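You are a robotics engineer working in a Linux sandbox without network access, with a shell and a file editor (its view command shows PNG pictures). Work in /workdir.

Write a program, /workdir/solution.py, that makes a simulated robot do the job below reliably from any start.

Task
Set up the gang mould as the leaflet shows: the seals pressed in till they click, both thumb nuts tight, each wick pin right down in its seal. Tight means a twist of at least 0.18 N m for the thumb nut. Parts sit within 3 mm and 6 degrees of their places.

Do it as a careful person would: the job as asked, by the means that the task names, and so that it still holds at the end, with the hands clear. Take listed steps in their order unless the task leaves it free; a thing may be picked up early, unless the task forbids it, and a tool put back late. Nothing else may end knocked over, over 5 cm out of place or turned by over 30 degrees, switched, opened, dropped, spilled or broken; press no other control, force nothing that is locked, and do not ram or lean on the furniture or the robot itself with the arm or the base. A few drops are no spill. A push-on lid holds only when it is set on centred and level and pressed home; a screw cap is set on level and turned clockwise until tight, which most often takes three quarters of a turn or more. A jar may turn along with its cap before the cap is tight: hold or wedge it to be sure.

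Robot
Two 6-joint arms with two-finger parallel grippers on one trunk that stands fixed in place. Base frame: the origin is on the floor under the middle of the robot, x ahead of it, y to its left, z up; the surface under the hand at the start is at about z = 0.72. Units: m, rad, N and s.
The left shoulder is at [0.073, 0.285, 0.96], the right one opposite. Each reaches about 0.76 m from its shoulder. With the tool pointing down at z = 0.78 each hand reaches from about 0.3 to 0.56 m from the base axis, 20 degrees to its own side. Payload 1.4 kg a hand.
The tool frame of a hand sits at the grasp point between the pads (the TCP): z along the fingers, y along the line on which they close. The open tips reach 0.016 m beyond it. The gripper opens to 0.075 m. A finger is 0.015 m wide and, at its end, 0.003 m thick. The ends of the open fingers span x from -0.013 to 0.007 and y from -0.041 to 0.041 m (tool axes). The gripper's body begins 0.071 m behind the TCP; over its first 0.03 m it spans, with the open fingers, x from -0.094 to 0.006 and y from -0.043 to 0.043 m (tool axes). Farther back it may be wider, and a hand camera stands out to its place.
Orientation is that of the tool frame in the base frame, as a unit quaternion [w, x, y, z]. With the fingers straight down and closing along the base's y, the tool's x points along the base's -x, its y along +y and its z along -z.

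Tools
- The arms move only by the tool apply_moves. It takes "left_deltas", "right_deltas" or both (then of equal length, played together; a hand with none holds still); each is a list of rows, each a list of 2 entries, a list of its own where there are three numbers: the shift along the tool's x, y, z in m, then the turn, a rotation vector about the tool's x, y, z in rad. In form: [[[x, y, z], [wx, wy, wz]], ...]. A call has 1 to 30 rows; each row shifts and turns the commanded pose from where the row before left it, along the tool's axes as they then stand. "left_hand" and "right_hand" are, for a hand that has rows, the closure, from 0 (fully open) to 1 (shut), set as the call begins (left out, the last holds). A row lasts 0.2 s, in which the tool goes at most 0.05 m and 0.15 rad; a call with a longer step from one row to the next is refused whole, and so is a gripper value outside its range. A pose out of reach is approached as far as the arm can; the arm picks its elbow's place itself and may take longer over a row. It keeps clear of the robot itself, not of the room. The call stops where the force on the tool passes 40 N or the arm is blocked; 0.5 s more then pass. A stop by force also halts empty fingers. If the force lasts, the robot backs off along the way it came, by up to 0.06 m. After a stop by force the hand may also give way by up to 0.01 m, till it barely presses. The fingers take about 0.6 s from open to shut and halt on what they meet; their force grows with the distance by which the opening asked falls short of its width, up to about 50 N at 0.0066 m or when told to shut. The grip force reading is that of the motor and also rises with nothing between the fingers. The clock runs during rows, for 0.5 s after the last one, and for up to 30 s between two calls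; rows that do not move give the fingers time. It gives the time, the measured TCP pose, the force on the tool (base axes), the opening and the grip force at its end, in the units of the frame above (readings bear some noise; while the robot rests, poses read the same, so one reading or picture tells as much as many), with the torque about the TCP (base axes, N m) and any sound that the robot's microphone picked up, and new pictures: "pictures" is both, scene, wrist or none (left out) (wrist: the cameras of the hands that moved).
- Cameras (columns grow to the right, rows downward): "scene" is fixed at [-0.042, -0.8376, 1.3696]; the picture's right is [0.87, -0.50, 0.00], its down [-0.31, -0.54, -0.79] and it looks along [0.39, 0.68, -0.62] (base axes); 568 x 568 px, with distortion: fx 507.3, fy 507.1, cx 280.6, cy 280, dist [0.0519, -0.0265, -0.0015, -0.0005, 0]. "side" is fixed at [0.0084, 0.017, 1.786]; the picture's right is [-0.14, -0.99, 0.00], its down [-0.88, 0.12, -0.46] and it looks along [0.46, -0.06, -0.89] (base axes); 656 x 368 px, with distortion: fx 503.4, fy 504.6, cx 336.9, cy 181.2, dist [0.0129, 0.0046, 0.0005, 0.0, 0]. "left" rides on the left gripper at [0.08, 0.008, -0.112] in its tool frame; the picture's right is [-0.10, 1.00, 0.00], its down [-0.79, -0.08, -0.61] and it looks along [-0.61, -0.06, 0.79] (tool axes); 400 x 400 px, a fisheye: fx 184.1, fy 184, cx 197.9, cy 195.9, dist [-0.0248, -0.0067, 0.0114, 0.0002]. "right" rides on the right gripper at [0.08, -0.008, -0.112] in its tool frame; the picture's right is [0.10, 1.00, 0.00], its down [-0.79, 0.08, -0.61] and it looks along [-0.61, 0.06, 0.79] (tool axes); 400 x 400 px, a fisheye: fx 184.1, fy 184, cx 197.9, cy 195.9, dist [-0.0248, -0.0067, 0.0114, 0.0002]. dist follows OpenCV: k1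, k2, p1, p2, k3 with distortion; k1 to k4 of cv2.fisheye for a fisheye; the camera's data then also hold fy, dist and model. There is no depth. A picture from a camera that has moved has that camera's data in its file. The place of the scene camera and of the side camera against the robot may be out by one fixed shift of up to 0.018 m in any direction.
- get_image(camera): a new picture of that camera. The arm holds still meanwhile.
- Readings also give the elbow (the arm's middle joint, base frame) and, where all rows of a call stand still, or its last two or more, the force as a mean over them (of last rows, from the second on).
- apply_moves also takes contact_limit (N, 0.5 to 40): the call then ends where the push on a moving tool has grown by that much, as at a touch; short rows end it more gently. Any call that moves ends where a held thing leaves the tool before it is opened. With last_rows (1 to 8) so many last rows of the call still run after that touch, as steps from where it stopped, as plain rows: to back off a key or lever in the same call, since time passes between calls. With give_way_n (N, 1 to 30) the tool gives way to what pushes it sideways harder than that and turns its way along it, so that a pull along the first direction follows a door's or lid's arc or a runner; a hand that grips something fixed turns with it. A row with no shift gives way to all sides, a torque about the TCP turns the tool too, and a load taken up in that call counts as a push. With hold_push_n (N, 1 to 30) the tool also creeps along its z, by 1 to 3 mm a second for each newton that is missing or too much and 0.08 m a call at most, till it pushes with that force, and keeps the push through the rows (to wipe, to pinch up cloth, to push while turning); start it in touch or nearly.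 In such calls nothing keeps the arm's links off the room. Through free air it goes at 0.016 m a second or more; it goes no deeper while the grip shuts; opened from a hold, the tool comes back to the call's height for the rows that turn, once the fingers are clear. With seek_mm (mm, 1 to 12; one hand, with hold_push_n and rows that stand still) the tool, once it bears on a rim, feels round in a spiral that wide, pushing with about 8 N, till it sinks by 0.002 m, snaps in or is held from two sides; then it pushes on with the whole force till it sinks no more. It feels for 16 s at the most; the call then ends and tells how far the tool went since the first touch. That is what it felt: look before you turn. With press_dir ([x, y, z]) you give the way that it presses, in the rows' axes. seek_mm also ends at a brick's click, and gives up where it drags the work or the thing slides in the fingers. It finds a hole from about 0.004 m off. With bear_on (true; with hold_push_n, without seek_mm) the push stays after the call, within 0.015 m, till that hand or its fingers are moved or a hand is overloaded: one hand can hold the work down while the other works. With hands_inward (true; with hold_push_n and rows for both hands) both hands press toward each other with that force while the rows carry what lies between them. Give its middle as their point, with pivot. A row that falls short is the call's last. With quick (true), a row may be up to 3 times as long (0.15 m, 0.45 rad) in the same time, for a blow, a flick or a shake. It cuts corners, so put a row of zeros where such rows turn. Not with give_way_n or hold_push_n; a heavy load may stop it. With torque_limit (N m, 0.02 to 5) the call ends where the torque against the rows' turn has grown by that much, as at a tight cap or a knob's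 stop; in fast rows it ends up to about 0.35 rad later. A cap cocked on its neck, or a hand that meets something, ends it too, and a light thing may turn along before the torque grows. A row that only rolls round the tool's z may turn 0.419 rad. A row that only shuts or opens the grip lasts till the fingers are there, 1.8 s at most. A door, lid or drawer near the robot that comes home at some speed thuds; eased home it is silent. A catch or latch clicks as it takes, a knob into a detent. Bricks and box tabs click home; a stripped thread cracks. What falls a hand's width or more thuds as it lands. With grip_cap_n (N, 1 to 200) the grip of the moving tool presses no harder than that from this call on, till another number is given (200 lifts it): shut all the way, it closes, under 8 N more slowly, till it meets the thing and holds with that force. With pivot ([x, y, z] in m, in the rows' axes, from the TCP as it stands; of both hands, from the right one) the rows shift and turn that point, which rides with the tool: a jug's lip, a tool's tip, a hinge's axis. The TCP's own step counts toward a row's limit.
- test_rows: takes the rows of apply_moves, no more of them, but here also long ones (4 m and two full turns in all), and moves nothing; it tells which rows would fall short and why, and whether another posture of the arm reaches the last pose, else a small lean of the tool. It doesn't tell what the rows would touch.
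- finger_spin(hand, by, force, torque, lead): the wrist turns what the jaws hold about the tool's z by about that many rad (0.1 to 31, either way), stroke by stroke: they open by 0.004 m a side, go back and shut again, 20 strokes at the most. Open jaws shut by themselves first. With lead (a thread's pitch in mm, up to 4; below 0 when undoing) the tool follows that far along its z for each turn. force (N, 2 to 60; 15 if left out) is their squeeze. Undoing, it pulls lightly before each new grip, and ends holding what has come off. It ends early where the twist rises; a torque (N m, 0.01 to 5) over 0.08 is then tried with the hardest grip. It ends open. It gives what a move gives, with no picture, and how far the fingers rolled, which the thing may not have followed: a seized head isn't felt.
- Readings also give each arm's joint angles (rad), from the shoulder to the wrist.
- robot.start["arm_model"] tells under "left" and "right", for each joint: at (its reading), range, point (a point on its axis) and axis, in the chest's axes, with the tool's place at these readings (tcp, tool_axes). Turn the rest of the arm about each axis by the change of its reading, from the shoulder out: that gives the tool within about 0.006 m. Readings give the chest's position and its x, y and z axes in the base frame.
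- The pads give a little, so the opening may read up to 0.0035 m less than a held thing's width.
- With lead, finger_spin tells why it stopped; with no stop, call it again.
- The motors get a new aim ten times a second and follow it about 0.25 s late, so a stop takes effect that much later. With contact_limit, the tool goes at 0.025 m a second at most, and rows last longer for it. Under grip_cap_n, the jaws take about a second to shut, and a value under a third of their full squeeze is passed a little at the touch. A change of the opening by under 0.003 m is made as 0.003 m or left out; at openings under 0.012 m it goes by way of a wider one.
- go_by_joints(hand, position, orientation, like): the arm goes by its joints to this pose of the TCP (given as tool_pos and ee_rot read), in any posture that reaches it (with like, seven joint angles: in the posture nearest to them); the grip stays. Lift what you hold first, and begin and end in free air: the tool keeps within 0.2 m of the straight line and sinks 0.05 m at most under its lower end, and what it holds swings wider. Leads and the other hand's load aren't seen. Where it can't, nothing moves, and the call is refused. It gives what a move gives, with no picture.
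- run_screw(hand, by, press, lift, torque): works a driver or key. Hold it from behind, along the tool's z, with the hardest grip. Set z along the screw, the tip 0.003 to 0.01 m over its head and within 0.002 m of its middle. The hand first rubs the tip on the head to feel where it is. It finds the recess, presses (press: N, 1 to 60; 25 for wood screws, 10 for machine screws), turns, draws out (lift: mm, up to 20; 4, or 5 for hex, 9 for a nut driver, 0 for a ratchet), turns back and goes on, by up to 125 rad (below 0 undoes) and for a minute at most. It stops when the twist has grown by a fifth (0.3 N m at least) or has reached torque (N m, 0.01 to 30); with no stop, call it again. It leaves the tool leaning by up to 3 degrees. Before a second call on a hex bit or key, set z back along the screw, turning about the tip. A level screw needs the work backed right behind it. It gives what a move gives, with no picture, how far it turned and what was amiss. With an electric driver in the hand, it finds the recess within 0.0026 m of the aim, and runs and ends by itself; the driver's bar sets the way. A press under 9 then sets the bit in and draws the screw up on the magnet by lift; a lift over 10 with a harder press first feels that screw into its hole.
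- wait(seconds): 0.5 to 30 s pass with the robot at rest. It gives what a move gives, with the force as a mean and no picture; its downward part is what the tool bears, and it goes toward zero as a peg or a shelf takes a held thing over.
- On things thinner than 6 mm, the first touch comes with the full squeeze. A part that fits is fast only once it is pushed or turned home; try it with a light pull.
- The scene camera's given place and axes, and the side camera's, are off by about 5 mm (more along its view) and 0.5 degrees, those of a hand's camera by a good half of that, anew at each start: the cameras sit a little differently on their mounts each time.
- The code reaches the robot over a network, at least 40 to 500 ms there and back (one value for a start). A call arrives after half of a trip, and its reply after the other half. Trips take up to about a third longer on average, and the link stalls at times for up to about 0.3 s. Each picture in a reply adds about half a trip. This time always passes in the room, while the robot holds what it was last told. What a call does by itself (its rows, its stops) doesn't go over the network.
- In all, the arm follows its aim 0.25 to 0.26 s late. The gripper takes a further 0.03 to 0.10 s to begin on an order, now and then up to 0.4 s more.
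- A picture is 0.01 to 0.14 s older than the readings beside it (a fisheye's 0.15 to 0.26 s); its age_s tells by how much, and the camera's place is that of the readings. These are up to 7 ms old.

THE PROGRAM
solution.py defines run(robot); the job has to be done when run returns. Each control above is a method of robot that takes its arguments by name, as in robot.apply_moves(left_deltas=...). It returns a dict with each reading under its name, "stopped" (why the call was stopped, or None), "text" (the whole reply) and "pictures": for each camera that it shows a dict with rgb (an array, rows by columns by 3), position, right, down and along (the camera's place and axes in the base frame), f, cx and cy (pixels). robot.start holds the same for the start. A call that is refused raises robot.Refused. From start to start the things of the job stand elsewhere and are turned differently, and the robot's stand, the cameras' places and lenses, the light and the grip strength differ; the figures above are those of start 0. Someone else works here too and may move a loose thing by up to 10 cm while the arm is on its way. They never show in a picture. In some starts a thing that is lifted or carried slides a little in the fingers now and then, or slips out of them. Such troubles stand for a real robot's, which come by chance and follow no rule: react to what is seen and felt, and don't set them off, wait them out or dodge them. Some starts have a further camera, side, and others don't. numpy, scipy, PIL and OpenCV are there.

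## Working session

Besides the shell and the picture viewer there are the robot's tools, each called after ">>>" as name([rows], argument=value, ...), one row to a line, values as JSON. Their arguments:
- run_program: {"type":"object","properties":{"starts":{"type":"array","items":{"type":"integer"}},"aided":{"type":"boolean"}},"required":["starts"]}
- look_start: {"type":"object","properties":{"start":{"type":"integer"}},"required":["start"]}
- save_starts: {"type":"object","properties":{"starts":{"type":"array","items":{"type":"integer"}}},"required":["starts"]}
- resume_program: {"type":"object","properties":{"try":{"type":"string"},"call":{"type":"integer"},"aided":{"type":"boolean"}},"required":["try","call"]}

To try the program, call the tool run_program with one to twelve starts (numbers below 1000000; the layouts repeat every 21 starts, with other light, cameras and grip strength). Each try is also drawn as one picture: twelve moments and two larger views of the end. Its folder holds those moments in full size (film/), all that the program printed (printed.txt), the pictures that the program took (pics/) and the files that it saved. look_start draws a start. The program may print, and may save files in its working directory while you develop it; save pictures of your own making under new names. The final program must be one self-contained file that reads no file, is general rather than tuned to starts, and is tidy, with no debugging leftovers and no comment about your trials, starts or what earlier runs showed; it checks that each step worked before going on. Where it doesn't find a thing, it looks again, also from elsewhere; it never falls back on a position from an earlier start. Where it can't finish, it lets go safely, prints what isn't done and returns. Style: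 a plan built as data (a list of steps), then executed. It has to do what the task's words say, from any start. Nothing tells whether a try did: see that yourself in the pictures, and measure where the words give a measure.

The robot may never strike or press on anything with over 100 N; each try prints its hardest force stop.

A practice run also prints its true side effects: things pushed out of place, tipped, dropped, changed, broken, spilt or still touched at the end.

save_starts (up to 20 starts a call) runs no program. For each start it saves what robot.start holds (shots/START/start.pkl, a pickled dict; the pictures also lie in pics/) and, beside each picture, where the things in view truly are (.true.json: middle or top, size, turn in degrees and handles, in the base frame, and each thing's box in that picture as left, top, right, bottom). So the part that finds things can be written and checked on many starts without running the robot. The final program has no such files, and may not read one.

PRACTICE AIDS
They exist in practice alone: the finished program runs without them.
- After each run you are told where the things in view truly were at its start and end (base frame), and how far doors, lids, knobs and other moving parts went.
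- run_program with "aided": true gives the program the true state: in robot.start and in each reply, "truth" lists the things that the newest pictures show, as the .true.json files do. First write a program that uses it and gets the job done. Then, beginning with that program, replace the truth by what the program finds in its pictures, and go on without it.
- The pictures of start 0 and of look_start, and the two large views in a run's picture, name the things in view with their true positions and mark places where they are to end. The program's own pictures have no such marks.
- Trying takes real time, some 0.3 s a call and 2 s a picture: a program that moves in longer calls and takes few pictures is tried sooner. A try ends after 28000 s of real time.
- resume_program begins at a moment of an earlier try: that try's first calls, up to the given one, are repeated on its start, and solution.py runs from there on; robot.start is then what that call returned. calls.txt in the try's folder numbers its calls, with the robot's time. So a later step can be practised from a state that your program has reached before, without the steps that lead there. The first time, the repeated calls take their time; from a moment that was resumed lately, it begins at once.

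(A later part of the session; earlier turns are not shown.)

```bash
cd /workdir && cat s/d_arm.py s/f_paths.py
```

```text
# ---------------------------------------------------------------- one arm

STILL = [[0, 0, 0], [0, 0, 0]]
FULL_OPENING = 0.075
BULK = hand_balls(FULL_OPENING)[-17:]
SLACK = np.array([0.008, 0.014, 0.014, 0.012, -0.01, 0.01])  # more than a joint's aim can move before the joint follows
SHAKE = 0.012 * (-0.7) ** np.arange(6)[:, None] * np.array([1, 1, -1, 1, 1, 1])
ERROR_MEAN = np.array([0] * 6 + [0.026, 0, 0.09] + [0, 0, -0.003] + [0, 0, -0.003, 0, 0, 0])
ERROR_SPREAD = np.array([0.06, 0.02, 0.02] + [0.06] * 3 + [0.015, 0.015, 0.04] + [0.03, 0.03, 0.005]
                        + [0.001, 0.001, 0.002] + [0.005] * 3)


class Arm:
    """Moves one arm, and keeps a model of where its hand truly is for given readings.

    `errors` holds the joints' offsets (6), their sag under the hand's weight (3), a shift of the whole
    arm (3) and of the hand on its wrist (6).
    """

    def __init__(self, robot, side):
        self.robot, self.side = robot, side
        self.reading = robot.start
        self.aim = self.command = self.q
        self.closure = 0.0
        self.mount = CAMERA_MOUNT[side]
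        self.errors = ERROR_MEAN
        self.sightings = []
        self.nearby = np.eye(4)
        self.part = self.hold = None
        self.weight = 0.0
        self.trails = []

    @property
    def q(self):
        w, x, y, z = self.reading[self.side + "_ee_rot"]
        T = shift(self.reading[self.side + "_tool_pos"])
        T[:3, :3] = Rotation.from_quat([x, y, z, w]).as_matrix()
        return inverse(self.side, T)

    @property
    def opening(self):
        return self.reading[self.side + "_gripper_width"]

    def joint_errors(self, q, errors):
        weight = -levers(self.side, q, carry(forward(self.side, q), [-0.044, 0, -0.12]))[..., 2, :]
        return errors[:6] + weight * np.r_[0, errors[6:9], 0, 0]

    def modelled_tool(self, q, errors):
        return shift(errors[9:12]) @ forward(self.side, q + self.joint_errors(q, errors)) @ rigid(errors[12:])

    def tool(self, q=None):
        """The true pose of the tool."""
        return self.nearby @ self.modelled_tool(self.q if q is None else q, self.errors)

    def camera(self, q=None):
        return self.tool(q) @ self.mount

    def joints_for(self, tool):
        """The readings at which the tool truly has these poses."""
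        q = inverse(self.side, inv(self.nearby @ shift(self.errors[9:12])) @ tool @ inv(rigid(self.errors[12:])))
        return q - self.joint_errors(q, self.errors)

    def room(self, q):
        """How far a posture is from the joints' limits and from the robot's trunk; negative if impossible."""
        room = np.array(joint_room(q))
        able = room > -0.1
        centres = carry(forward(self.side, q[able]), BULK[:, :3])
        room[able] = np.minimum(room[able], 0.02 + 8 * (TRUNK.distance(centres) - BULK[:, 3]).min(-1))
        return room

    def calibrate_mount(self, views):
        """Finds the camera's place on the hand from the outline of the fingers."""
        for view in views:
            view.pose = self.mount
        match = fit(views, [(finger_shape(views[0].opening), np.eye(4))], spread(0.003, 0.003, 0.005, 0.005),
                    (8, 6, 4, 3, 2, 1.5, 1, 1), frame=self.mount)
        self.mount = self.mount @ inv(match.pose) @ self.mount
        for view in views:
            view.pose = self.camera(view.q)
            view.mask_hand(self.mount)

    def calibrate(self):
        """Fits `errors` to the camera poses that were measured in pictures."""
        q, measured, noise = (np.array(column) for column in zip(*self.sightings))
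        play = np.diag(np.square([0.002, 0.0015, 0.0015, 0.003, 0.002, 0.002]))
        for _ in range(5):
            back = inv(self.modelled_tool(q, self.errors) @ self.mount)
            misfit = six_of(back @ measured)
            slope = np.stack([six_of(back @ self.modelled_tool(q, self.errors + 1e-5 * step) @ self.mount) / 1e-5
                              for step in np.eye(18)], -1)
            weight = inv(2 * noise + slope[..., :6] @ play @ np.swapaxes(slope[..., :6], 1, 2))
            size = np.einsum("ni,nij,nj->n", misfit, weight, misfit)
            weight /= (1 + size / max(12, 2 * np.median(size)))[:, None, None] ** 2
            pull = np.swapaxes(slope, 1, 2) @ weight
            self.errors = self.errors + np.linalg.solve(
                (pull @ slope).sum(0) + np.diag(ERROR_SPREAD ** -2),
                np.einsum("nij,nj->i", pull, misfit) - (self.errors - ERROR_MEAN) / ERROR_SPREAD ** 2)

    def call(self, control, **arguments):
        try:
            self.reading = control(**arguments)
        except self.robot.Refused as refusal:
            raise Trouble(f"the {self.side} arm refused: {refusal}") from None
        return self.reading

    def send(self, rows, **options):
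        options.update({self.side + "_deltas": rows, self.side + "_hand": self.closure})
        return self.call(self.robot.apply_moves, **options)

    def play(self, aims, rest=0, **options):
        """Gives the motors one aim per row, raised by what the load would pull it down."""
        commands = self.pressing(np.vstack([aims] + [aims[-1]] * rest), TIP, self.weight * Z)
        poses = forward(self.side, np.vstack([self.command, commands]))
        rows = six_of(inv(poses[:-1]) @ poses[1:]).reshape(-1, 2, 3).tolist()
        for first in range(0, len(rows), 30):
            reply = self.send(rows[first:first + 30], **options)
            halted = reply["stopped"] or next((key for key in reply if "as far as" in key), None)
            if halted:
                self.aim = self.command = self.q
                raise Trouble(f"the {self.side} arm stopped: {halted}")
        self.aim, self.command = np.array(aims[-1]), commands[-1]

    def glide(self, path, speed=0.2, rest=0):
        """Follows a path of joint angles from the present aim, with a soft start and stop."""
        path = np.vstack([self.aim, path])
        poses = forward(self.side, path)
        steps = six_of(inv(poses[:-1]) @ poses[1:])
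        rows = np.r_[0, np.cumsum(np.maximum(norm(steps[:, :3]), 0.33 * norm(steps[:, 3:])) / (0.2 * speed) + 1e-9)]
        count = int(np.ceil(rows[-1])) + (2 if rows[-1] > 2 else 0)
        pace = np.minimum(np.minimum(np.arange(1, count + 1), np.arange(count, 0, -1)), 3)
        marks = np.cumsum(pace) / pace.sum() * rows[-1]
        self.play(np.stack([np.interp(marks, rows, joint) for joint in path.T], 1), rest)

    def anchor(self, q):
        """Goes to these joints by an absolute command, after which the aim is known exactly."""
        T = forward(self.side, q)
        x, y, z, w = Rotation.from_matrix(T[:3, :3]).as_quat().tolist()
        self.call(self.robot.go_by_joints, hand=self.side, position=place_of(T).tolist(), orientation=[w, x, y, z])
        self.aim = self.command = np.array(q)

    def slide(self, tool, speed=0.08):
        """Takes the tool on a straight line to a true pose."""
        path = self.joints_for(line(self.tool(), tool))
        if (self.room(path) < -0.07).any():
            raise Trouble(f"the {self.side} hand cannot reach")
        self.glide(path + np.linspace(1, 0, len(path) + 1)[1:, None] * (self.aim - self.q), speed)

    def settle(self, tool, tolerance=1.3 * MM):
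        """Shakes the friction out of the joints till the finger tips rest where that pose puts them."""
        goal, trails = self.joints_for(tool), []
        while len(trails) < 4 and norm((carry(self.tool(), TIP) - carry(tool, TIP)) * [1, 1, 0.7]) > tolerance:
            aim = goal + np.sum(trails, 0) / (len(trails) + 1)
            self.play(np.vstack([aim + SHAKE, aim]))
            trails.append(aim - self.q)
        note('   settle', len(trails), mm(carry(self.tool(), TIP) - carry(tool, TIP)))  #D

    @property
    def trail(self):
        """How far the joints have lately stayed behind their aim on the way down."""
        return np.mean(self.trails[-5:], 0) if self.trails else np.zeros(6)

    def come_down(self, tool, rise=0.014):
        """Rises and comes down to a true pose with all joints sliding, so that they trail alike each time."""
        goal = self.joints_for(tool)
        above = self.joints_for(shift(rise * Z) @ tool) - goal
        sense = np.where([0, 1, 1, 1, 0, 0], np.sign(above), np.sign(SLACK))
        start = sense * np.maximum(abs(above), abs(SLACK))
        self.play(goal + self.trail + np.vstack([above, np.outer([1, 0.65, 0.35, 0.12, 0], start)]))
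        self.trails.append(self.aim - self.q)

    def go_on_down(self, tool, speed=0.015):
        """Carries on straight down from where `come_down` ended."""
        self.glide(self.joints_for(line(self.tool(self.aim - self.trail), tool)) + self.trail, speed)

    def pressing(self, q, point, force):
        """The aim at which the arm, held at joints q, presses with that force at a point of the tool."""
        lever = levers(self.side, q, carry(forward(self.side, q), point))[..., :3, :]
        return q + (np.asarray(force)[..., None] * lever).sum(-2) / JOINT_STIFFNESS

    def press(self, q, point, force):
        """Presses down with that force, as straight as the soft joints allow."""
        lever = levers(self.side, q, carry(forward(self.side, q), point))[:3]
        stiffest = np.linalg.solve(lever / JOINT_STIFFNESS @ lever.T, Z)
        for share in np.linspace(0, 1, 6):
            aim = self.pressing(q, point, -force * (share * stiffest / stiffest[2] + (1 - share) * Z))
            lag = six_of(inv(forward(self.side, q)) @ forward(self.side, aim))
            if norm(lag[:3]) < 0.088 and norm(lag[3:]) < 0.22:
                break
        note('   press', force, f2(share), mm(norm(lag[:3])), mm(norm(lag[3:])), f2(stiffest / stiffest[2]))  #D
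        self.glide([aim], 0.1)

    def wiggle(self, q, point, down, sideways):
        """Presses down lightly while a sideways push goes round and round and the wrist turns to and fro."""
        rows = np.arange(14)
        swell = np.sin(np.linspace(0.3, np.pi, len(rows)))
        push, angles = sideways * swell, rows * 2 * np.pi / 5
        aims = self.pressing(q, point, np.c_[push * np.cos(angles), push * np.sin(angles), 0 * push - down])
        aims[:, 5] += 0.022 * swell * np.sin(rows * 2 * np.pi / 3.5)
        self.play(aims)

    def grip(self, force):
        self.closure = 1.0
        self.send([STILL] * 3, grip_cap_n=force)

    def open_to(self, opening):
        self.closure = float(np.clip(1 - opening / FULL_OPENING, 0, 1))

    def snap(self):
        picture = self.send([STILL], pictures="wrist")["pictures"][self.side]
        return View(picture, self.side, self.q, self.opening)


# ---------------------------------------------------------------- keeping clear of things


def load_balls(shape, in_hand):
    """Balls that fill a held thing, in the tool's frame."""
    balls = []
    for _, y, hx, hy, radius, z0, z1 in shape.solids:
        size = min(max(radius, hx), max((z1 - z0) / 2, 0.004))
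        ring = [(np.cos(a), np.sin(a)) for a in np.arange(8) * np.pi / 4] if radius > size else [(0, 0)]
        spots = [(u * (radius - size), y + v * (radius - size)) for u, v in ring] if radius else \
            product((size - hx, hx - size), np.linspace(size - hy, hy - size, 20))
        heights = np.linspace(z0 + size, z1 - size, int((z1 - z0) / max(size, 0.01) + 0.7) or 1)
        balls += [[*carry(in_hand, [*spot, z]), size] for spot in spots for z in heights]
    return np.array(balls)


def clearance(tools, balls, things):
    """The least gap between balls that ride on each tool pose and the table or the (shape, pose) pairs."""
    centres = carry(np.nan_to_num(tools), balls[:, :3])
    gaps = np.minimum((centres[..., 2] - TABLE - balls[:, 3]).min(-1) + 0.004, 0.05)
    for shape, pose in things:
        local = carry(inv(pose), centres)
        reach = abs(shape.solids[:, :2]) + shape.solids[:, 2:4] + shape.solids[:, 4:5]
        near = (abs(local[..., :2]) < reach.max(0) + balls[:, 3:] + 0.05).all(-1)
        gap = np.full(near.shape, 0.05)
        gap[near] = shape.distance(local[near])
        gaps = np.minimum(gaps, np.where(near, gap - balls[:, 3], 0.05).min(-1))
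    return gaps


def line(start, end, count=12):
    """Tool poses on the straight way between two poses."""
    part = np.linspace(0, 1, count + 1)[1:, None]
    poses = start @ rigid(part * six_of(inv(start) @ end) * [0, 0, 0, 1, 1, 1])
    poses[:, :3, 3] = place_of(start) + part * (place_of(end) - place_of(start))
    return poses


def find_way(arm, goal, balls, things):
    """Joint angles of a short way from the arm's aim to the goal that keeps clear of the things.

    Ways grow out from both ends, first upward and then at random, till two of them can be joined.
    """
    def gaps(path):
        return clearance(arm.tool(path), balls, things)

    def length(path):
        return norm(np.diff(place_of(forward(arm.side, path)), axis=0)).sum() + 0.15 * abs(np.diff(path, axis=0)).max(1).sum()

    def leg(a, b):
        return np.linspace(a, b, int(length(np.array([a, b])) / 0.008) + 2)

    def clear(path, care):
        near_ends = [0.7 * max(gap, 0.0) - 0.002 * (gap < 0.002) + 0.25 * care * norm(place_of(forward(arm.side, path) - pose))
                     for gap, pose in zip(end_gaps, end_poses)]
        return (arm.room(path).min() >= least_room
                and (gaps(path) >= np.minimum(np.minimum(*near_ends), 0.015 * care) + min(end_gaps.min(), 0)).all())

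    def upward(q):
        pose = forward(arm.side, q)
        inward = (SHOULDER[arm.side] - place_of(pose)) * [1, 1, 0]
        for up, back in list(product((0, 0.025, 0.05, 0.08, 0.12, 0.17), (0, 0.1, 0.25, 0.4)))[1:]:
            stop = inverse(arm.side, shift(up * Z + back * inward) @ pose)
            yield stop if arm.room(stop) > 0.02 else inverse(arm.side, shift(back * inward) @ pose) - [0, 2 * up, 0, 0, 0, 0]

    def random_stop(q):
        six = dice.normal(size=6) * [1, 1, 1, 4, 4, 4] * dice.uniform(0.01, 0.05)
        return inverse(arm.side, shift(0.01 * Z) @ forward(arm.side, q) @ rigid(six))

    ends = np.array([arm.aim, goal])
    end_poses, end_gaps, least_room = forward(arm.side, ends), gaps(ends), min(0.01, arm.room(ends).min()) - 1e-6
    if clear(leg(*ends), 1):
        return leg(*ends)
    dice, trees = np.random.default_rng(0), [[end[None]] for end in ends]
    for stage, care in enumerate(np.r_[np.linspace(1, 0.35, 5), [0.35] * 5]):
        for tree in trees:
            ways = [tree[int(len(tree) * dice.random() ** 2)] for _ in range(40)]
            stops = [(way, random_stop(way[-1])) for way in ways] if stage else product(tree[:1], upward(tree[0][-1]))
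            tree += [np.vstack([way, leg(way[-1], stop)]) for way, stop in stops
                     if arm.room(stop) > 0.01 and clear(leg(way[-1], stop), care)]
            tips = np.array([way[-1] for way in tree])
            tree[:] = [tree[i] for i in np.argsort(-gaps(tips) - 0.2 * arm.tool(tips)[:, 2, 3])]
        pairs = product(*[tree[:10] if stage else tree for tree in trees])
        for first, last in sorted(pairs, key=lambda pair: length(np.vstack([pair[0], pair[1][::-1]]))):
            middle = leg(first[-1], last[-1])
            if clear(middle[::4], care) and clear(middle, care):
                note('way', stage) if stage else None  #D
                return np.vstack([first, middle, last[::-1]])
    raise Trouble(f"there is no free way for the {arm.side} hand")
```

```bash
cd /workdir && cat s/g_bench.py s/e_finding.py
```

```text
# ---------------------------------------------------------------- the bench and what stands on it


BACK_OFF = 0.04
HAND = Shape([block(0.1, 0.05, -0.25, 0.02)])
PITCHES = np.arange(-25, 66, 5) * DEG
YAWS = np.arange(-140, 141, 10) * DEG


def grips(height, yaws=(0,), places=(0,)):
    """Poses in the tool's frame of a part that is gripped at that height, for each lean of the hand."""
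    return inv([shift([0, y, height]) @ leaning(yaw, pitch) @ shift(-TIP)
                for yaw, y, pitch in product(yaws, places, PITCHES)])


@dataclass(eq=False)
class Kind:
    """A kind of part: how it is found, gripped and seated."""
    name: str
    shape: Shape
    spot: tuple  # colour, height, and the radii of the spot and of its surround
    holds: np.ndarray
    width: float  # across the fingers
    squeeze: float
    seat: float  # height of its foot in the mould
    entry: float  # length of the straight way down into its seat
    exit: float = 0.012  # length of the straight way up from where it waits
    weight: float = 0.1
    yaws: tuple = tuple(YAWS)  # turns about its axis that leave it the same
    squashes: tuple = (1.0,)  # shares of its width that may be left in the grip


@dataclass(eq=False)
class Part:
    kind: Kind
    pose: np.ndarray
    seated: bool = False

    @property
    def body(self):
        return self.kind.shape, self.pose


SEALS = Kind("seal", SEAL, (redness, 0.013, (0, 0.014), (0.024, 0.034)), grips(0.015), 0.031, 16, 0.012, 0.004,
             squashes=(1.0, 0.95, 0.9, 0.85))
TUBES = Kind("tube", TUBE, (darkness, 0.104, (0, 0.013), (0.018, 0.026)), grips(0.085), 0.038, 200, 0.02, 0.0105,
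             weight=1.3)
PLATES = Kind("plate", PLATE, (), grips(0.002, (-90 * DEG, 90 * DEG), (-0.027, 0, 0.027)), 0.056, 200, 0.096, 0.0375,
              weight=2.7, yaws=(0.0,))
NUTS = Kind("nut", NUT, (brassiness, 0.015, (0.004, 0.013), (0.021, 0.03)), grips(0.012), 0.029, 25, 0.104, 0.0295,
            weight=0.7)
CAPS = Kind("cap", CAP, (greenness, 0.013, (0.01, 0.022), (0.03, 0.04)), grips(0.0075), 0.046, 20, 0.1165, 0.0075)
PINS = Kind("pin", PIN, (darkness, 0.141, (0, 0.006), (0.012, 0.02)), grips(0.1335), 0.012, 40, 0.015, 0.1205, 0.05)

PARK = (0.27, 0.36, 0.98, 0, 0)  # x, y, z, yaw and pitch (degrees) of the left hand; the right is its mirror image
LOOKOUTS = [(0.36, 0.32, 0.95, 0, -5), (0.48, 0.36, 0.96, 10, 20), (0.46, 0.26, 0.95, -45, 15),
            (0.42, 0.10, 0.94, -80, 10), (0.38, -0.04, 0.94, -45, 18), (0.33, 0.04, 0.94, -25, -3),
            (0.47, 0.07, 0.94, -10, 22), (0.40, 0.14, 0.95, 25, 10)]


def posture(arm, x, y, z, yaw, pitch):
    s = np.sign(SHOULDER[arm.side][1])
    return inverse(arm.side, shift([x, s * y, z]) @ leaning(s * yaw * DEG, pitch * DEG))


class Bench:
    """Both arms, and where everything is as far as the pictures tell."""

    def __init__(self, robot):
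        self.robot = robot
        self.arms = [Arm(robot, side) for side in SHOULDER]
        self.base = self.leaflet = self.rack = self.rest = None
        self.parts = []

    def survey(self):
        """Calibrates both arms and finds everything on the table."""
        views = {}
        for arm in self.arms:
            arm.anchor(posture(arm, *PARK))
        for arm in self.arms:
            views[arm] = []
            for lookout in LOOKOUTS:
                arm.glide([posture(arm, *lookout)])
                views[arm].append(arm.snap())
            arm.glide([posture(arm, *PARK)])
            arm.calibrate_mount(views[arm])
        everything = sum(views.values(), [])
        self.rest = find_plate(everything)
        for rough, arm in product((True, False), self.arms):
            calibrate(arm, views[arm], [(PLATE, self.rest)], rough)
        self.base = find_base(everything, self.rest)
        for arm in self.arms:
            calibrate(arm, views[arm], [(PLATE, self.rest), (BASE, self.base)], False)
        self.leaflet = find_leaflet(everything, self.base)
        self.rack = find_rack(self.spots(everything, PINS))
        self.parts = [Part(PLATES, self.rest)]
        for y in RACK_HOLES:
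            pose = self.rack @ shift([0, y, 0.004])
            match = fit(everything, [(RACKED_PIN, pose)], spread(0.003, 1e-5, 1e-5, 1e-5), (3, 2, 1.5, 1))
            self.parts.append(Part(PINS, match.pose))
        self.find_loose(everything)

    def find_loose(self, views):
        """Finds anew the round parts that stand on the table."""
        held = [arm.part for arm in self.arms]
        for kind, count in ((TUBES, 4), (SEALS, 4), (CAPS, 4), (NUTS, 2)):
            self.parts = [part for part in self.parts if part.kind is not kind or part.seated or part in held]
            missing = count - sum(part.kind is kind for part in self.parts)
            if not missing:
                continue
            found = []
            for xy in best_spots(self.spots(views, kind), missing + 2, 0.15):
                match = fit(views, [(kind.shape, standing(*xy))], spread(0.003, 1e-5, 1e-5, 1e-5), (3, 2, 1.5, 1),
                            blockers=[part.body for part in self.parts])
                note('  found', kind.name, mm(xy), mm(place_of(match.pose)[:2]), match.count, f2(match.support))  #D
                taken = [(BASE, self.base)] + [part.body for part in self.parts + found if part not in held]
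                if match.support > 0.3 and clearance(match.pose, np.array([[0, 0, 0.01, 0]]), taken) > 0.008:
                    found.append(Part(kind, match.pose))
            self.parts += found[:missing]

    def look_again(self):
        """Finds the loose parts once more, with every hand that is free."""
        views = []
        for arm in self.arms:
            if not arm.part:
                self.park(self.other(arm))
                arm.open_to(FULL_OPENING)
                for lookout in LOOKOUTS:
                    self.travel(arm, arm.tool(posture(arm, *lookout)))
                    views.append(self.look(arm))
        self.find_loose(views)

    def spots(self, views, kind):
        colour, height, inner, outer = kind.spot
        scores = spot_map(views, colour, TABLE + height, inner, outer).astype(np.float32)
        local = carry(inv(self.base), np.concatenate([GRID, 0 * GRID[..., :1]], -1))
        return scores * ((abs(local[..., 0] - 0.035) < 0.29) & (abs(local[..., 1] - 0.02) < 0.6))

    def other(self, arm):
        return next(a for a in self.arms if a is not arm)

    def fixtures(self):
        return [(BASE, self.base), (LEAFLET, self.leaflet), (RACK, self.rack), (REST, self.rest)]

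    def obstacles(self, but=None):
        return self.fixtures() + [part.body for part in self.parts if part is not but]

    def loose(self, kind):
        return [part for part in self.parts if part.kind is kind and not part.seated]

    def seat(self, kind, y):
        return self.base @ shift([0, y, kind.seat])

    def seated_at(self, seat):
        return next((part for part in self.parts if part.seated and norm(place_of(part.pose - seat)) < 0.005), None)

    def landmarks(self):
        return [(BASE, self.base)] + [part.body for part in self.parts
                                      if part.pose is self.rest or part.seated and part.kind in (PLATES, TUBES, CAPS)]

    def look(self, arm):
        """A picture whose camera pose is pinned to the mould, if enough of the mould shows."""
        view = arm.snap()
        view.mask_hand(arm.mount)
        view.pose = arm.camera()
        if arm.part:
            arm.part.pose = arm.tool() @ arm.hold
        before = view.pose  #D
        match = sight(view, self.landmarks(), (0.002, 0.006), (3, 2, 1.5, 1, 1), [part.body for part in self.parts])
        note('   look', len(LOG) - 1, match and (match.count, f2(match.support), mm(carry(view.pose @ inv(before), place_of(arm.tool())) - place_of(arm.tool()))))  #D
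        if match:
            arm.sightings.append((view.q, view.pose, match.covariance))
            arm.calibrate()
            arm.nearby = np.eye(4)
            arm.nearby = view.pose @ inv(arm.camera())
        keep_view((len(LOG) - 1, {**view.__dict__, 'rgb': cv2.imencode('.png', view.rgb)[1], 'clear': cv2.imencode('.png', view.clear)[1]}, arm.mount, [(p.kind.name, p.pose) for p in self.parts], self.base))  #D
        return view

    def travel(self, arm, tool):
        """Takes the hand, and what it holds, by a free way to a pose."""
        step = six_of(inv(arm.tool()) @ tool)
        if norm(step[:3]) > 0.1 or norm(step[3:]) > 0.3:
            arm.nearby = np.eye(4)
        if arm.room(arm.joints_for(tool)) < -0.07:
            raise Trouble(f"the {arm.side} hand cannot reach")
        balls = hand_balls(max(arm.opening, FULL_OPENING * (1 - arm.closure)))
        if arm.part:
            balls = np.vstack([balls, load_balls(arm.part.kind.shape, arm.hold)])
        things = self.obstacles(arm.part) + [(HAND, self.other(arm).tool())]
        arm.glide(find_way(arm, arm.joints_for(tool), balls, things))

    def park(self, arm):
        arm.nearby = np.eye(4)
        if abs(arm.aim - posture(arm, *PARK)).max() > 0.1:
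            self.travel(arm, arm.tool(posture(arm, *PARK)))

    def rate(self, arm, holds, poses, rise, opening, things):
        """The cost of having a part at each of the poses, for each way of holding it; infinite if impossible."""
        tools = poses[None] @ inv(holds)[:, None]
        stops = np.stack([tools, shift(rise / 2 * Z) @ tools, shift(rise * Z) @ tools, tools @ shift(-BACK_OFF * Z)], 2)
        q = arm.joints_for(stops)
        room = arm.room(q).min(-1)
        costs = np.full(room.shape, np.inf)
        able = room > 0.02
        if able.any():
            balls = hand_balls(opening)
            fingers, bulk = (clearance(stops[able], b, things).min(-1) for b in np.split(balls, [-17]))
            pitch = np.arccos(-tools[able][:, 2, 2])
            costs[able] = np.where((fingers > 0) & (bulk > 0), 0, np.inf) + (
                np.exp(-fingers / 0.003) + 2 * np.exp(-bulk / 0.006) + 2 * np.exp(-room[able] / 0.08)
                + 1.5 * pitch ** 2 + 0.08 * q[able][:, 0, 5] ** 2)
        return costs


# ---------------------------------------------------------------- finding things

CELL = 2 * MM
GRID = np.stack(np.meshgrid(np.arange(0.15, 0.85, CELL), np.arange(-0.68, 0.62, CELL), indexing="ij"), -1)


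def top_view(view, z):
    """The picture laid onto a level plane, and which of its cells the picture shows."""
    pixels = view.project(np.concatenate([GRID, np.full(GRID.shape[:2] + (1,), z)], -1))
    return view.sample(pixels), view.shows(pixels)


def find_plate(views):
    """A first pose of the plate on its rest: the blue strip that most views agree on."""
    votes, seen = np.zeros(GRID.shape[:2], np.float32), np.ones(GRID.shape[:2], np.float32)
    for view in views:
        colours, shown = top_view(view, PLATE_REST + 0.008)
        votes += shown & (colours @ BLUISH > 15)
        seen += shown
    best = (0, None)
    for yaw in np.arange(-40, 41, 2) * DEG:
        offsets = np.stack(np.meshgrid(*[np.arange(-90, 91) * CELL] * 2, indexing="ij"), -1)
        local = offsets @ turn(2, yaw)[:2, :2]
        strip = np.exp(-(local[..., 0] / 0.03) ** 2) * (abs(local[..., 1]) < 0.165)
        score = cv2.filter2D(votes / seen, -1, strip / strip.sum(), borderType=cv2.BORDER_CONSTANT)
        if score.max() > best[0]:
            best = score.max(), standing(*GRID.reshape(-1, 2)[score.argmax()], PLATE_REST, yaw)
    if best[0] < 0.1:
        raise Trouble("the plate is not in view")
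    return best[1]


def find_base(views, plate):
    """The grey strip that lies beside the plate."""
    trials = plate @ standing(*np.array(list(product(np.arange(-0.1, 0.28, 0.005), np.arange(-0.1, 0.11, 0.02),
                                                     [TABLE - PLATE_REST], np.arange(-12, 13, 4) * DEG))).T)
    trials = trials[abs(carry(inv(plate), place_of(trials))[:, 0]) > 0.06]
    pose = trials[contrast(views, BASE, trials, 5 * MM, 40).argmax()]
    trials = pose @ standing(*np.array(list(product(np.arange(-4, 5, 2) * MM, np.arange(-60, 61, 3) * MM, [0],
                                                    np.arange(-3, 4) * DEG))).T)
    pose = trials[contrast(views, BASE, trials).argmax()]
    match = fit(views, [(BASE, pose)], spread(0.005, 1e-5, 1e-5, 0.02), (3, 2, 1.5, 1, 1))
    if match.support < 0.3:
        raise Trouble("the base is not in view")
    return match.pose


def aim_roughly(view, shape, pose):
    """Turns a view's camera so that the shape lands on its image."""
    for reach, step, width in ((8, 1.0, 5 * MM), (1, 0.5, 3 * MM)):
        angles = np.arange(-reach, reach + 0.1, step) * DEG
        turns = rigid([[0, 0, 0, a, b, 0] for a, b in product(angles, angles)])
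        best = contrast([view], shape, view.pose @ turns @ inv(view.pose) @ pose, width).argmax()
        view.pose = view.pose @ inv(turns[best])


def sight(view, landmarks, slack, scales, blockers=()):
    """Corrects a view's camera pose by the landmarks in it; `slack` is how far it may be out (m, rad)."""
    match = fit([view], landmarks, spread(slack[0], slack[0], slack[1], slack[1]), scales, view.pose, blockers)
    if match.support < 0.4 or match.count * match.support < 40:
        return None
    view.pose = view.pose @ inv(match.pose) @ view.pose
    return match


def calibrate(arm, views, landmarks, rough):
    """Calibrates an arm by views of landmarks, and gives the views their true poses."""
    arm.sightings = []
    for view in views:
        view.pose = arm.camera(view.q)
        if rough:
            aim_roughly(view, *landmarks[0])
        match = sight(view, landmarks, (0.01, 0.04), (6, 5, 4, 3, 2, 1.5, 1) if rough else (3, 2, 1.5, 1, 1))
        if match:
            arm.sightings.append((view.q, view.pose, match.covariance))
    if len(arm.sightings) < 3:
        raise Trouble(f"the {arm.side} camera does not show the mould well enough")
    arm.calibrate()
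    for view in views:
        view.pose = arm.camera(view.q)
        sight(view, landmarks, (0.001, 0.002), (2, 1.5, 1), ())


def find_leaflet(views, base):
    """The white card that leans behind the base."""
    pose = base
    for xs, ys, yaws, reach in ((np.arange(50, 240, 8), np.arange(-150, 151, 15), np.arange(-15, 16, 3), 8 * MM),
                                (np.arange(-8, 9, 2), np.arange(-15, 16, 3), np.arange(-2, 3), 3 * MM)):
        trials = pose @ standing(*np.array(list(product(xs * MM, ys * MM, [0], yaws * DEG))).T)
        pose = trials[contrast(views, LEAFLET, trials @ LEAFLET_LEAN, reach, 40).argmax()]
    return pose @ LEAFLET_LEAN


def redness(r, g, b):
    return (r - g - 0.45) / 0.3


def greenness(r, g, b):
    return (g - np.maximum(r, b) - 0.02) / 0.1


def brassiness(r, g, b):
    return (g - b - 0.3) / 0.6


def darkness(r, g, b):
    return 5.0 - np.maximum(np.maximum(r, g), b)


def ring_mean(image, radii):
    cells = int(radii[1] / CELL) + 1
    distance = norm(np.stack(np.meshgrid(*[np.arange(-cells, cells + 1) * CELL] * 2), -1))
    ring = ((distance >= radii[0]) & (distance < radii[1])).astype(np.float32)
    return cv2.filter2D(image.astype(np.float32), -1, ring / ring.sum(), borderType=cv2.BORDER_CONSTANT)


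def spot_map(views, colour, z, inner, outer):
    """For each cell, how clearly the views show a round spot of a colour at that height."""
    total, weight = 0, 0.15
    for view in views:
        picture, shown = top_view(view, z)
        marked = np.clip(colour(*np.moveaxis(np.log(np.maximum(picture, 0) + 8), -1, 0)), 0, 1) * shown
        seen_in, seen_out = ring_mean(shown, inner), ring_mean(shown, outer)
        trust = (seen_in > 0.8) * (seen_out > 0.6) / (1 + (norm(GRID - view.eye[:2]) / (view.eye[2] - z)) ** 2)
        spot = ring_mean(marked, inner) / (seen_in + 1e-6) - 1.3 * ring_mean(marked, outer) / (seen_out + 1e-6)
        total, weight = total + trust * spot, weight + trust
    return total / weight


def best_spots(scores, count, floor):
    scores, spots = scores.copy(), []
    while len(spots) < count and scores.max() > floor:
        spots.append(GRID.reshape(-1, 2)[scores.argmax()])
        scores[norm(GRID - spots[-1]) < 0.033] = 0
    return spots


def find_rack(scores):
    """The place where four pin heads stand in a row."""
    best = (0, None)
    for yaw in np.arange(-30, 31) * DEG:
        holes = carry(turn(2, yaw), RACK_HOLES[:, None] * Y)[:, :2] / CELL
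        row = np.min([cv2.warpAffine(scores, np.array([[1, 0, -j], [0, 1, -i]]), scores.shape[::-1]) for i, j in holes], 0)
        if row.max() > best[0]:
            best = row.max(), standing(*GRID.reshape(-1, 2)[row.argmax()], TABLE, yaw)
    if best[0] < 0.2:
        raise Trouble("the pins are not in view")
    return best[1]
```

```bash
cd /workdir && cat s/h_handling.py
```

```text
# ---------------------------------------------------------------- taking and placing

HOVER = 0.006
NUDGES = [MM * max(k - 1, 0) ** 0.5 * 0.7 * np.array([np.cos(2.4 * k), np.sin(2.4 * k), 0]) for k in range(16)]


@dataclass
class Move:
    """One way to carry a part: by which arm, in which hold, turned how at the start, and to which pose."""
    cost: float
    arm: Arm
    part: Part
    hold: np.ndarray
    yaw: float
    goal: np.ndarray
    final: bool


class Handler(Bench):
    """Takes parts up and brings them to their places."""

    def taking(self, arm, kind, pose, things):
        """The cost of taking a standing part up, or of setting it down, for each hold and turn."""
        return self.rate(arm, kind.holds, pose @ turn(2, kind.yaws), kind.exit, kind.width + 0.016, things)

    def best_move(self, parts, goals):
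        """The best way to bring one of the parts to one of the goals: (pose, costs by arm, further cost, final)."""
        kind, moves = parts[0].kind, []
        for arm, part in product(self.arms, parts):
            first = self.taking(arm, kind, part.pose, self.obstacles(part))
            for pose, costs, further, final in goals:
                total = first.min(1) + costs[arm].min(1)
                k = total.argmin()
                moves.append(Move(total[k] + further, arm, part, kind.holds[k], kind.yaws[first[k].argmin()],
                                  pose @ turn(2, kind.yaws[costs[arm][k].argmin()]), final))
        return min(moves, key=lambda move: move.cost)

    def stopovers(self, kind, seating):
        """Goals on the table from which a hand can bring a part on to its seat."""
        goals = []
        for spot in self.free_spots():
            costs = {arm: self.taking(arm, kind, spot, self.obstacles() + [(MOULD, self.base)]) for arm in self.arms}
            onward = min((costs[arm].min(1) + seating[arm].min(1)).min() for arm in self.arms)
            goals.append((spot, costs, onward + 0.5, False))
        return goals

    def seating(self, kind, seat):
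        return {arm: self.rate(arm, kind.holds, seat @ turn(2, kind.yaws), kind.entry + 4 * HOVER, kind.width + 0.008,
                               self.obstacles()) for arm in self.arms}

    def choose(self, kind, seat):
        """The best move that brings a part of this kind to the seat, or to where the other hand can take it."""
        if not self.loose(kind):
            raise Trouble(f"no {kind.name} is in sight")
        seating = self.seating(kind, seat)
        goals = [(seat, seating, 0, True)]
        move = self.best_move(self.loose(kind), goals)
        if move.cost > 2.2 and kind not in (PLATES, PINS):
            move = self.best_move(self.loose(kind), goals + self.stopovers(kind, seating))
        if move.cost == np.inf:
            raise OutOfReach(f"no hand can bring a {kind.name} to its place")
        return move

    def bring_out(self):
        """Moves the parts that the growing mould would hide from the hands to free places."""
        def cost(part, things):
            return min(self.taking(arm, part.kind, part.pose, things).min() for arm in self.arms)

        lasting = self.fixtures() + [pin.body for pin in self.loose(PINS)]
        for part in self.loose(TUBES) + self.loose(NUTS) + self.loose(CAPS):
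            later = cost(part, lasting + [(MOULD, self.base)])
            if later > 1.2 and later > cost(part, lasting) + 0.4:
                move = self.best_move([part], self.stopovers(part.kind, self.seating(part.kind, self.seat(part.kind, 0))))
                note('out', part.kind.name, f2([later, move.cost]), mm(place_of(part.pose)), mm(place_of(move.goal)))  #D
                if move.cost < np.inf:
                    self.pick(move.arm, part, move.hold, move.yaw)
                    self.set_down(move.arm, move.goal)

    def free_spots(self):
        """A few places on the table, within both hands' reach, with nothing near them."""
        cells = np.array(list(product(np.arange(0.28, 0.47, 0.015), np.arange(-0.3, 0.3, 0.015), [TABLE])))
        gaps = np.min([shape.distance(carry(inv(pose), cells + 0.01 * Z)) for shape, pose in self.obstacles()], 0)
        scores = np.minimum(gaps, 0.07) - 0.1 * abs(cells[:, 1]) - 0.1 * abs(cells[:, 0] - 0.36)
        scores[(gaps < 0.04) | (cells[:, 0] < self.base[0, 3] - 0.22)] = -1
        spots = []
        while len(spots) < 5 and scores.max() > -1:
            spots.append(cells[scores.argmax()])
            scores[norm(cells - spots[-1]) < 0.06] = -1
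        return [shift(spot) for spot in spots]

    def others(self, part):
        return [(RACK, self.rack)] * (part.kind is not PINS) + [other.body for other in self.parts if other is not part]

    def locate(self, part, view):
        """Measures a standing part in a close view."""
        slack = spread(0.004, 0.003, 1e-5, 0.01 if part.kind is PLATES else 1e-5)
        shape = RACKED_PIN if part.kind is PINS else part.kind.shape
        match = fit([view], [(shape, part.pose)], slack, (6, 4, 3, 2, 1.5, 1), blockers=self.others(part))
        if part.kind is PINS:
            pull_to_rod_end(view, match, match.pose, PIN_ROOT)
        note('   locate', part.kind.name, match.count, f2(match.support), mm(place_of(match.pose) - place_of(part.pose)))  #D
        if match.support < 0.45:
            raise Trouble(f"the {part.kind.name} is not where it was")
        part.pose = match.pose

    def measure_hold(self, arm, with_point=False):
        """Measures how the part lies between the fingers. A pin's lean shows only with its point over bare table."""
        view, part = self.look(arm), arm.part
        frame = arm.tool() @ shift(TIP)
        slack = np.diag(np.square([0.0015, 0.0005, 0.0015, 0.008, 0.025, 0.008]))
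        if part.kind is PINS:
            slack = np.diag(np.square([0.0004, 0.0005, 0.0004, 0.008, 1e-4, 0.008]))
            slack[:3, :3] += np.outer(arm.hold[:3, 2], arm.hold[:3, 2]) * 0.002 ** 2
        matches = [fit([view], [(part.kind.shape, arm.tool() @ np.diag([1, share, 1, 1]) @ arm.hold)], slack,
                       (4, 3, 2, 1.5, 1), frame, self.others(part)) for share in part.kind.squashes]
        match = max(matches, key=lambda match: match.support)
        note('   hold', match.count, f2([m.support for m in matches]), mm(six_of(inv(frame) @ match.pose)), mm(arm.opening))  #D
        if match.support < 0.4:
            raise Trouble(f"the {part.kind.name} is not seen in the hand")
        match.covariance[4, 4] += 0.03 ** 2
        if with_point and not pull_to_rod_end(view, match, match.pose @ shift(-TIP) @ arm.hold, PIN_POINT):
            return None
        arm.hold = shift(TIP) @ inv(frame) @ match.pose @ shift(-TIP) @ arm.hold
        part.pose = arm.tool() @ arm.hold
        return view

    def pick(self, arm, part, hold, yaw):
        """Takes a part up; returns the pose that it had."""
        kind = part.kind

        def grasp():
            return part.pose @ turn(2, yaw) @ inv(hold)

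        self.park(self.other(arm))
        arm.open_to(kind.width + 0.02)
        self.travel(arm, grasp() @ shift(-BACK_OFF * Z))
        for _ in range(2):
            self.locate(part, self.look(arm))
            arm.slide(grasp())
        arm.settle(grasp())
        arm.grip(kind.squeeze)
        note('   gripped', mm(arm.opening), arm.reading[arm.side + '_grasp_force'])  #D
        if not -0.006 < arm.opening - kind.width < 0.002:
            raise Trouble(f"the fingers missed the {kind.name}")
        arm.part, arm.hold = part, hold @ shift(six_of(inv(arm.tool() @ hold) @ part.pose @ turn(2, yaw))[:3])
        arm.hold[1, 3], arm.weight = hold[1, 3], kind.weight
        taken = part.pose @ turn(2, yaw)
        arm.slide(shift(kind.exit * Z) @ arm.tool())
        self.measure_hold(arm)
        return taken

    def hover(self, arm, mouth):
        """Brings the held part over the mouth of its seat, and takes a picture there."""
        self.travel(arm, shift(4 * HOVER * Z) @ mouth @ inv(arm.hold))
        arm.trails = []
        arm.come_down(shift(2 * HOVER * Z) @ mouth @ inv(arm.hold))
        return self.measure_hold(arm)

    def peck(self, arm, mouth, depth, tolerance=1.2 * MM):
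        """Comes down over a mouth till the held part is true to it, then goes that far below it."""
        for _ in range(4):
            arm.come_down(shift(HOVER * Z) @ mouth @ inv(arm.hold))
            miss = carry(arm.tool(), place_of(arm.hold)) - place_of(mouth)
            note('   over', mm(miss), mm(six_of(inv(mouth) @ arm.tool() @ arm.hold)[3:]))  #D
            if norm(miss[:2]) < tolerance:
                break
        arm.go_on_down(shift(-depth * Z) @ mouth @ inv(arm.hold))

    def height(self, arm, pose):
        """How far the held part's foot is above a pose."""
        note('   at', mm(carry(arm.tool(), place_of(arm.hold)) - place_of(pose)), mm((arm.tool() @ arm.hold)[:2, 2]), arm.reading[arm.side + '_wrist_force'], mm(arm.opening))  #D
        return (arm.tool() @ arm.hold)[2, 3] - pose[2, 3]

    def enter(self, arm, mouth, bite):
        """Gets the held part's foot that far into the mouth of its seat, trying ever farther from the middle."""
        self.hover(arm, mouth)
        for number, nudge in enumerate(NUDGES, 1):
            self.peck(arm, shift(nudge) @ mouth, 0.004)
            sunk = shift(nudge + (self.height(arm, mouth) - 0.002) * Z) @ mouth
            arm.wiggle(arm.joints_for(sunk @ inv(arm.hold)), place_of(arm.hold), 2.2, 1.2)
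            if self.height(arm, mouth) < -bite:
                return
            if number % 3 == 0:
                arm.come_down(shift(2 * HOVER * Z) @ mouth @ inv(arm.hold))
                self.measure_hold(arm)
        raise Trouble(f"the {arm.part.kind.name} does not go into its place")

    def let_go(self, arm):
        """Opens the fingers as wide as the things nearby allow, and backs the hand off."""
        part, arm.weight = arm.part, 0.0
        arm.glide([arm.q])
        part.pose = arm.tool() @ arm.hold
        way = arm.tool() @ shift(np.linspace(0, -BACK_OFF, 5)[:, None] * Z)
        margins = np.arange(0.02, 0.004, -0.003)
        gaps = [clearance(way, hand_balls(part.kind.width + margin)[:-17], self.obstacles(part)).min() for margin in margins]
        margin = margins[(np.minimum(gaps, margins / 2) + 0.1 * margins).argmax()]
        note('   let go', mm(margin), mm(gaps))  #D
        arm.open_to(part.kind.width + margin)
        arm.part = None
        arm.send([STILL] * 2)
        arm.slide(way[-1])

    def set_down(self, arm, goal):
        """Stands the held part on the table."""
        part = arm.part
        self.travel(arm, shift(0.012 * Z) @ goal @ inv(arm.hold))
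        self.measure_hold(arm)
        arm.slide(goal @ inv(arm.hold), 0.04)
        arm.press(arm.joints_for(goal @ inv(arm.hold)), place_of(arm.hold), 1.5)
        self.let_go(arm)
        part.pose = standing(*place_of(part.pose)[:2])

    def fetch(self, kind, seat):
        """Gets a part of this kind into a hand that can seat it; returns that arm and the pose to give the part."""
        for arm in self.arms:
            if arm.part and arm.part.kind is kind:
                poses = seat @ turn(2, kind.yaws)
                costs = self.rate(arm, arm.hold[None], poses, kind.entry + HOVER, kind.width + 0.005, self.obstacles(arm.part))
                return arm, poses[costs.argmin()]
        for _ in range(3):
            move = self.choose(kind, seat)
            note('move', kind.name, move.arm.side, f2([move.cost, np.arccos(-move.hold[2, 2]) / DEG, move.yaw / DEG, yaw_of(move.goal) / DEG]), mm(place_of(move.part.pose)), move.final or mm(place_of(move.goal)))  #D
            self.pick(move.arm, move.part, move.hold, move.yaw)
            if move.final:
                return move.arm, move.goal
            self.set_down(move.arm, move.goal)
        raise Trouble(f"no hand can bring a {kind.name} to its place")
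```

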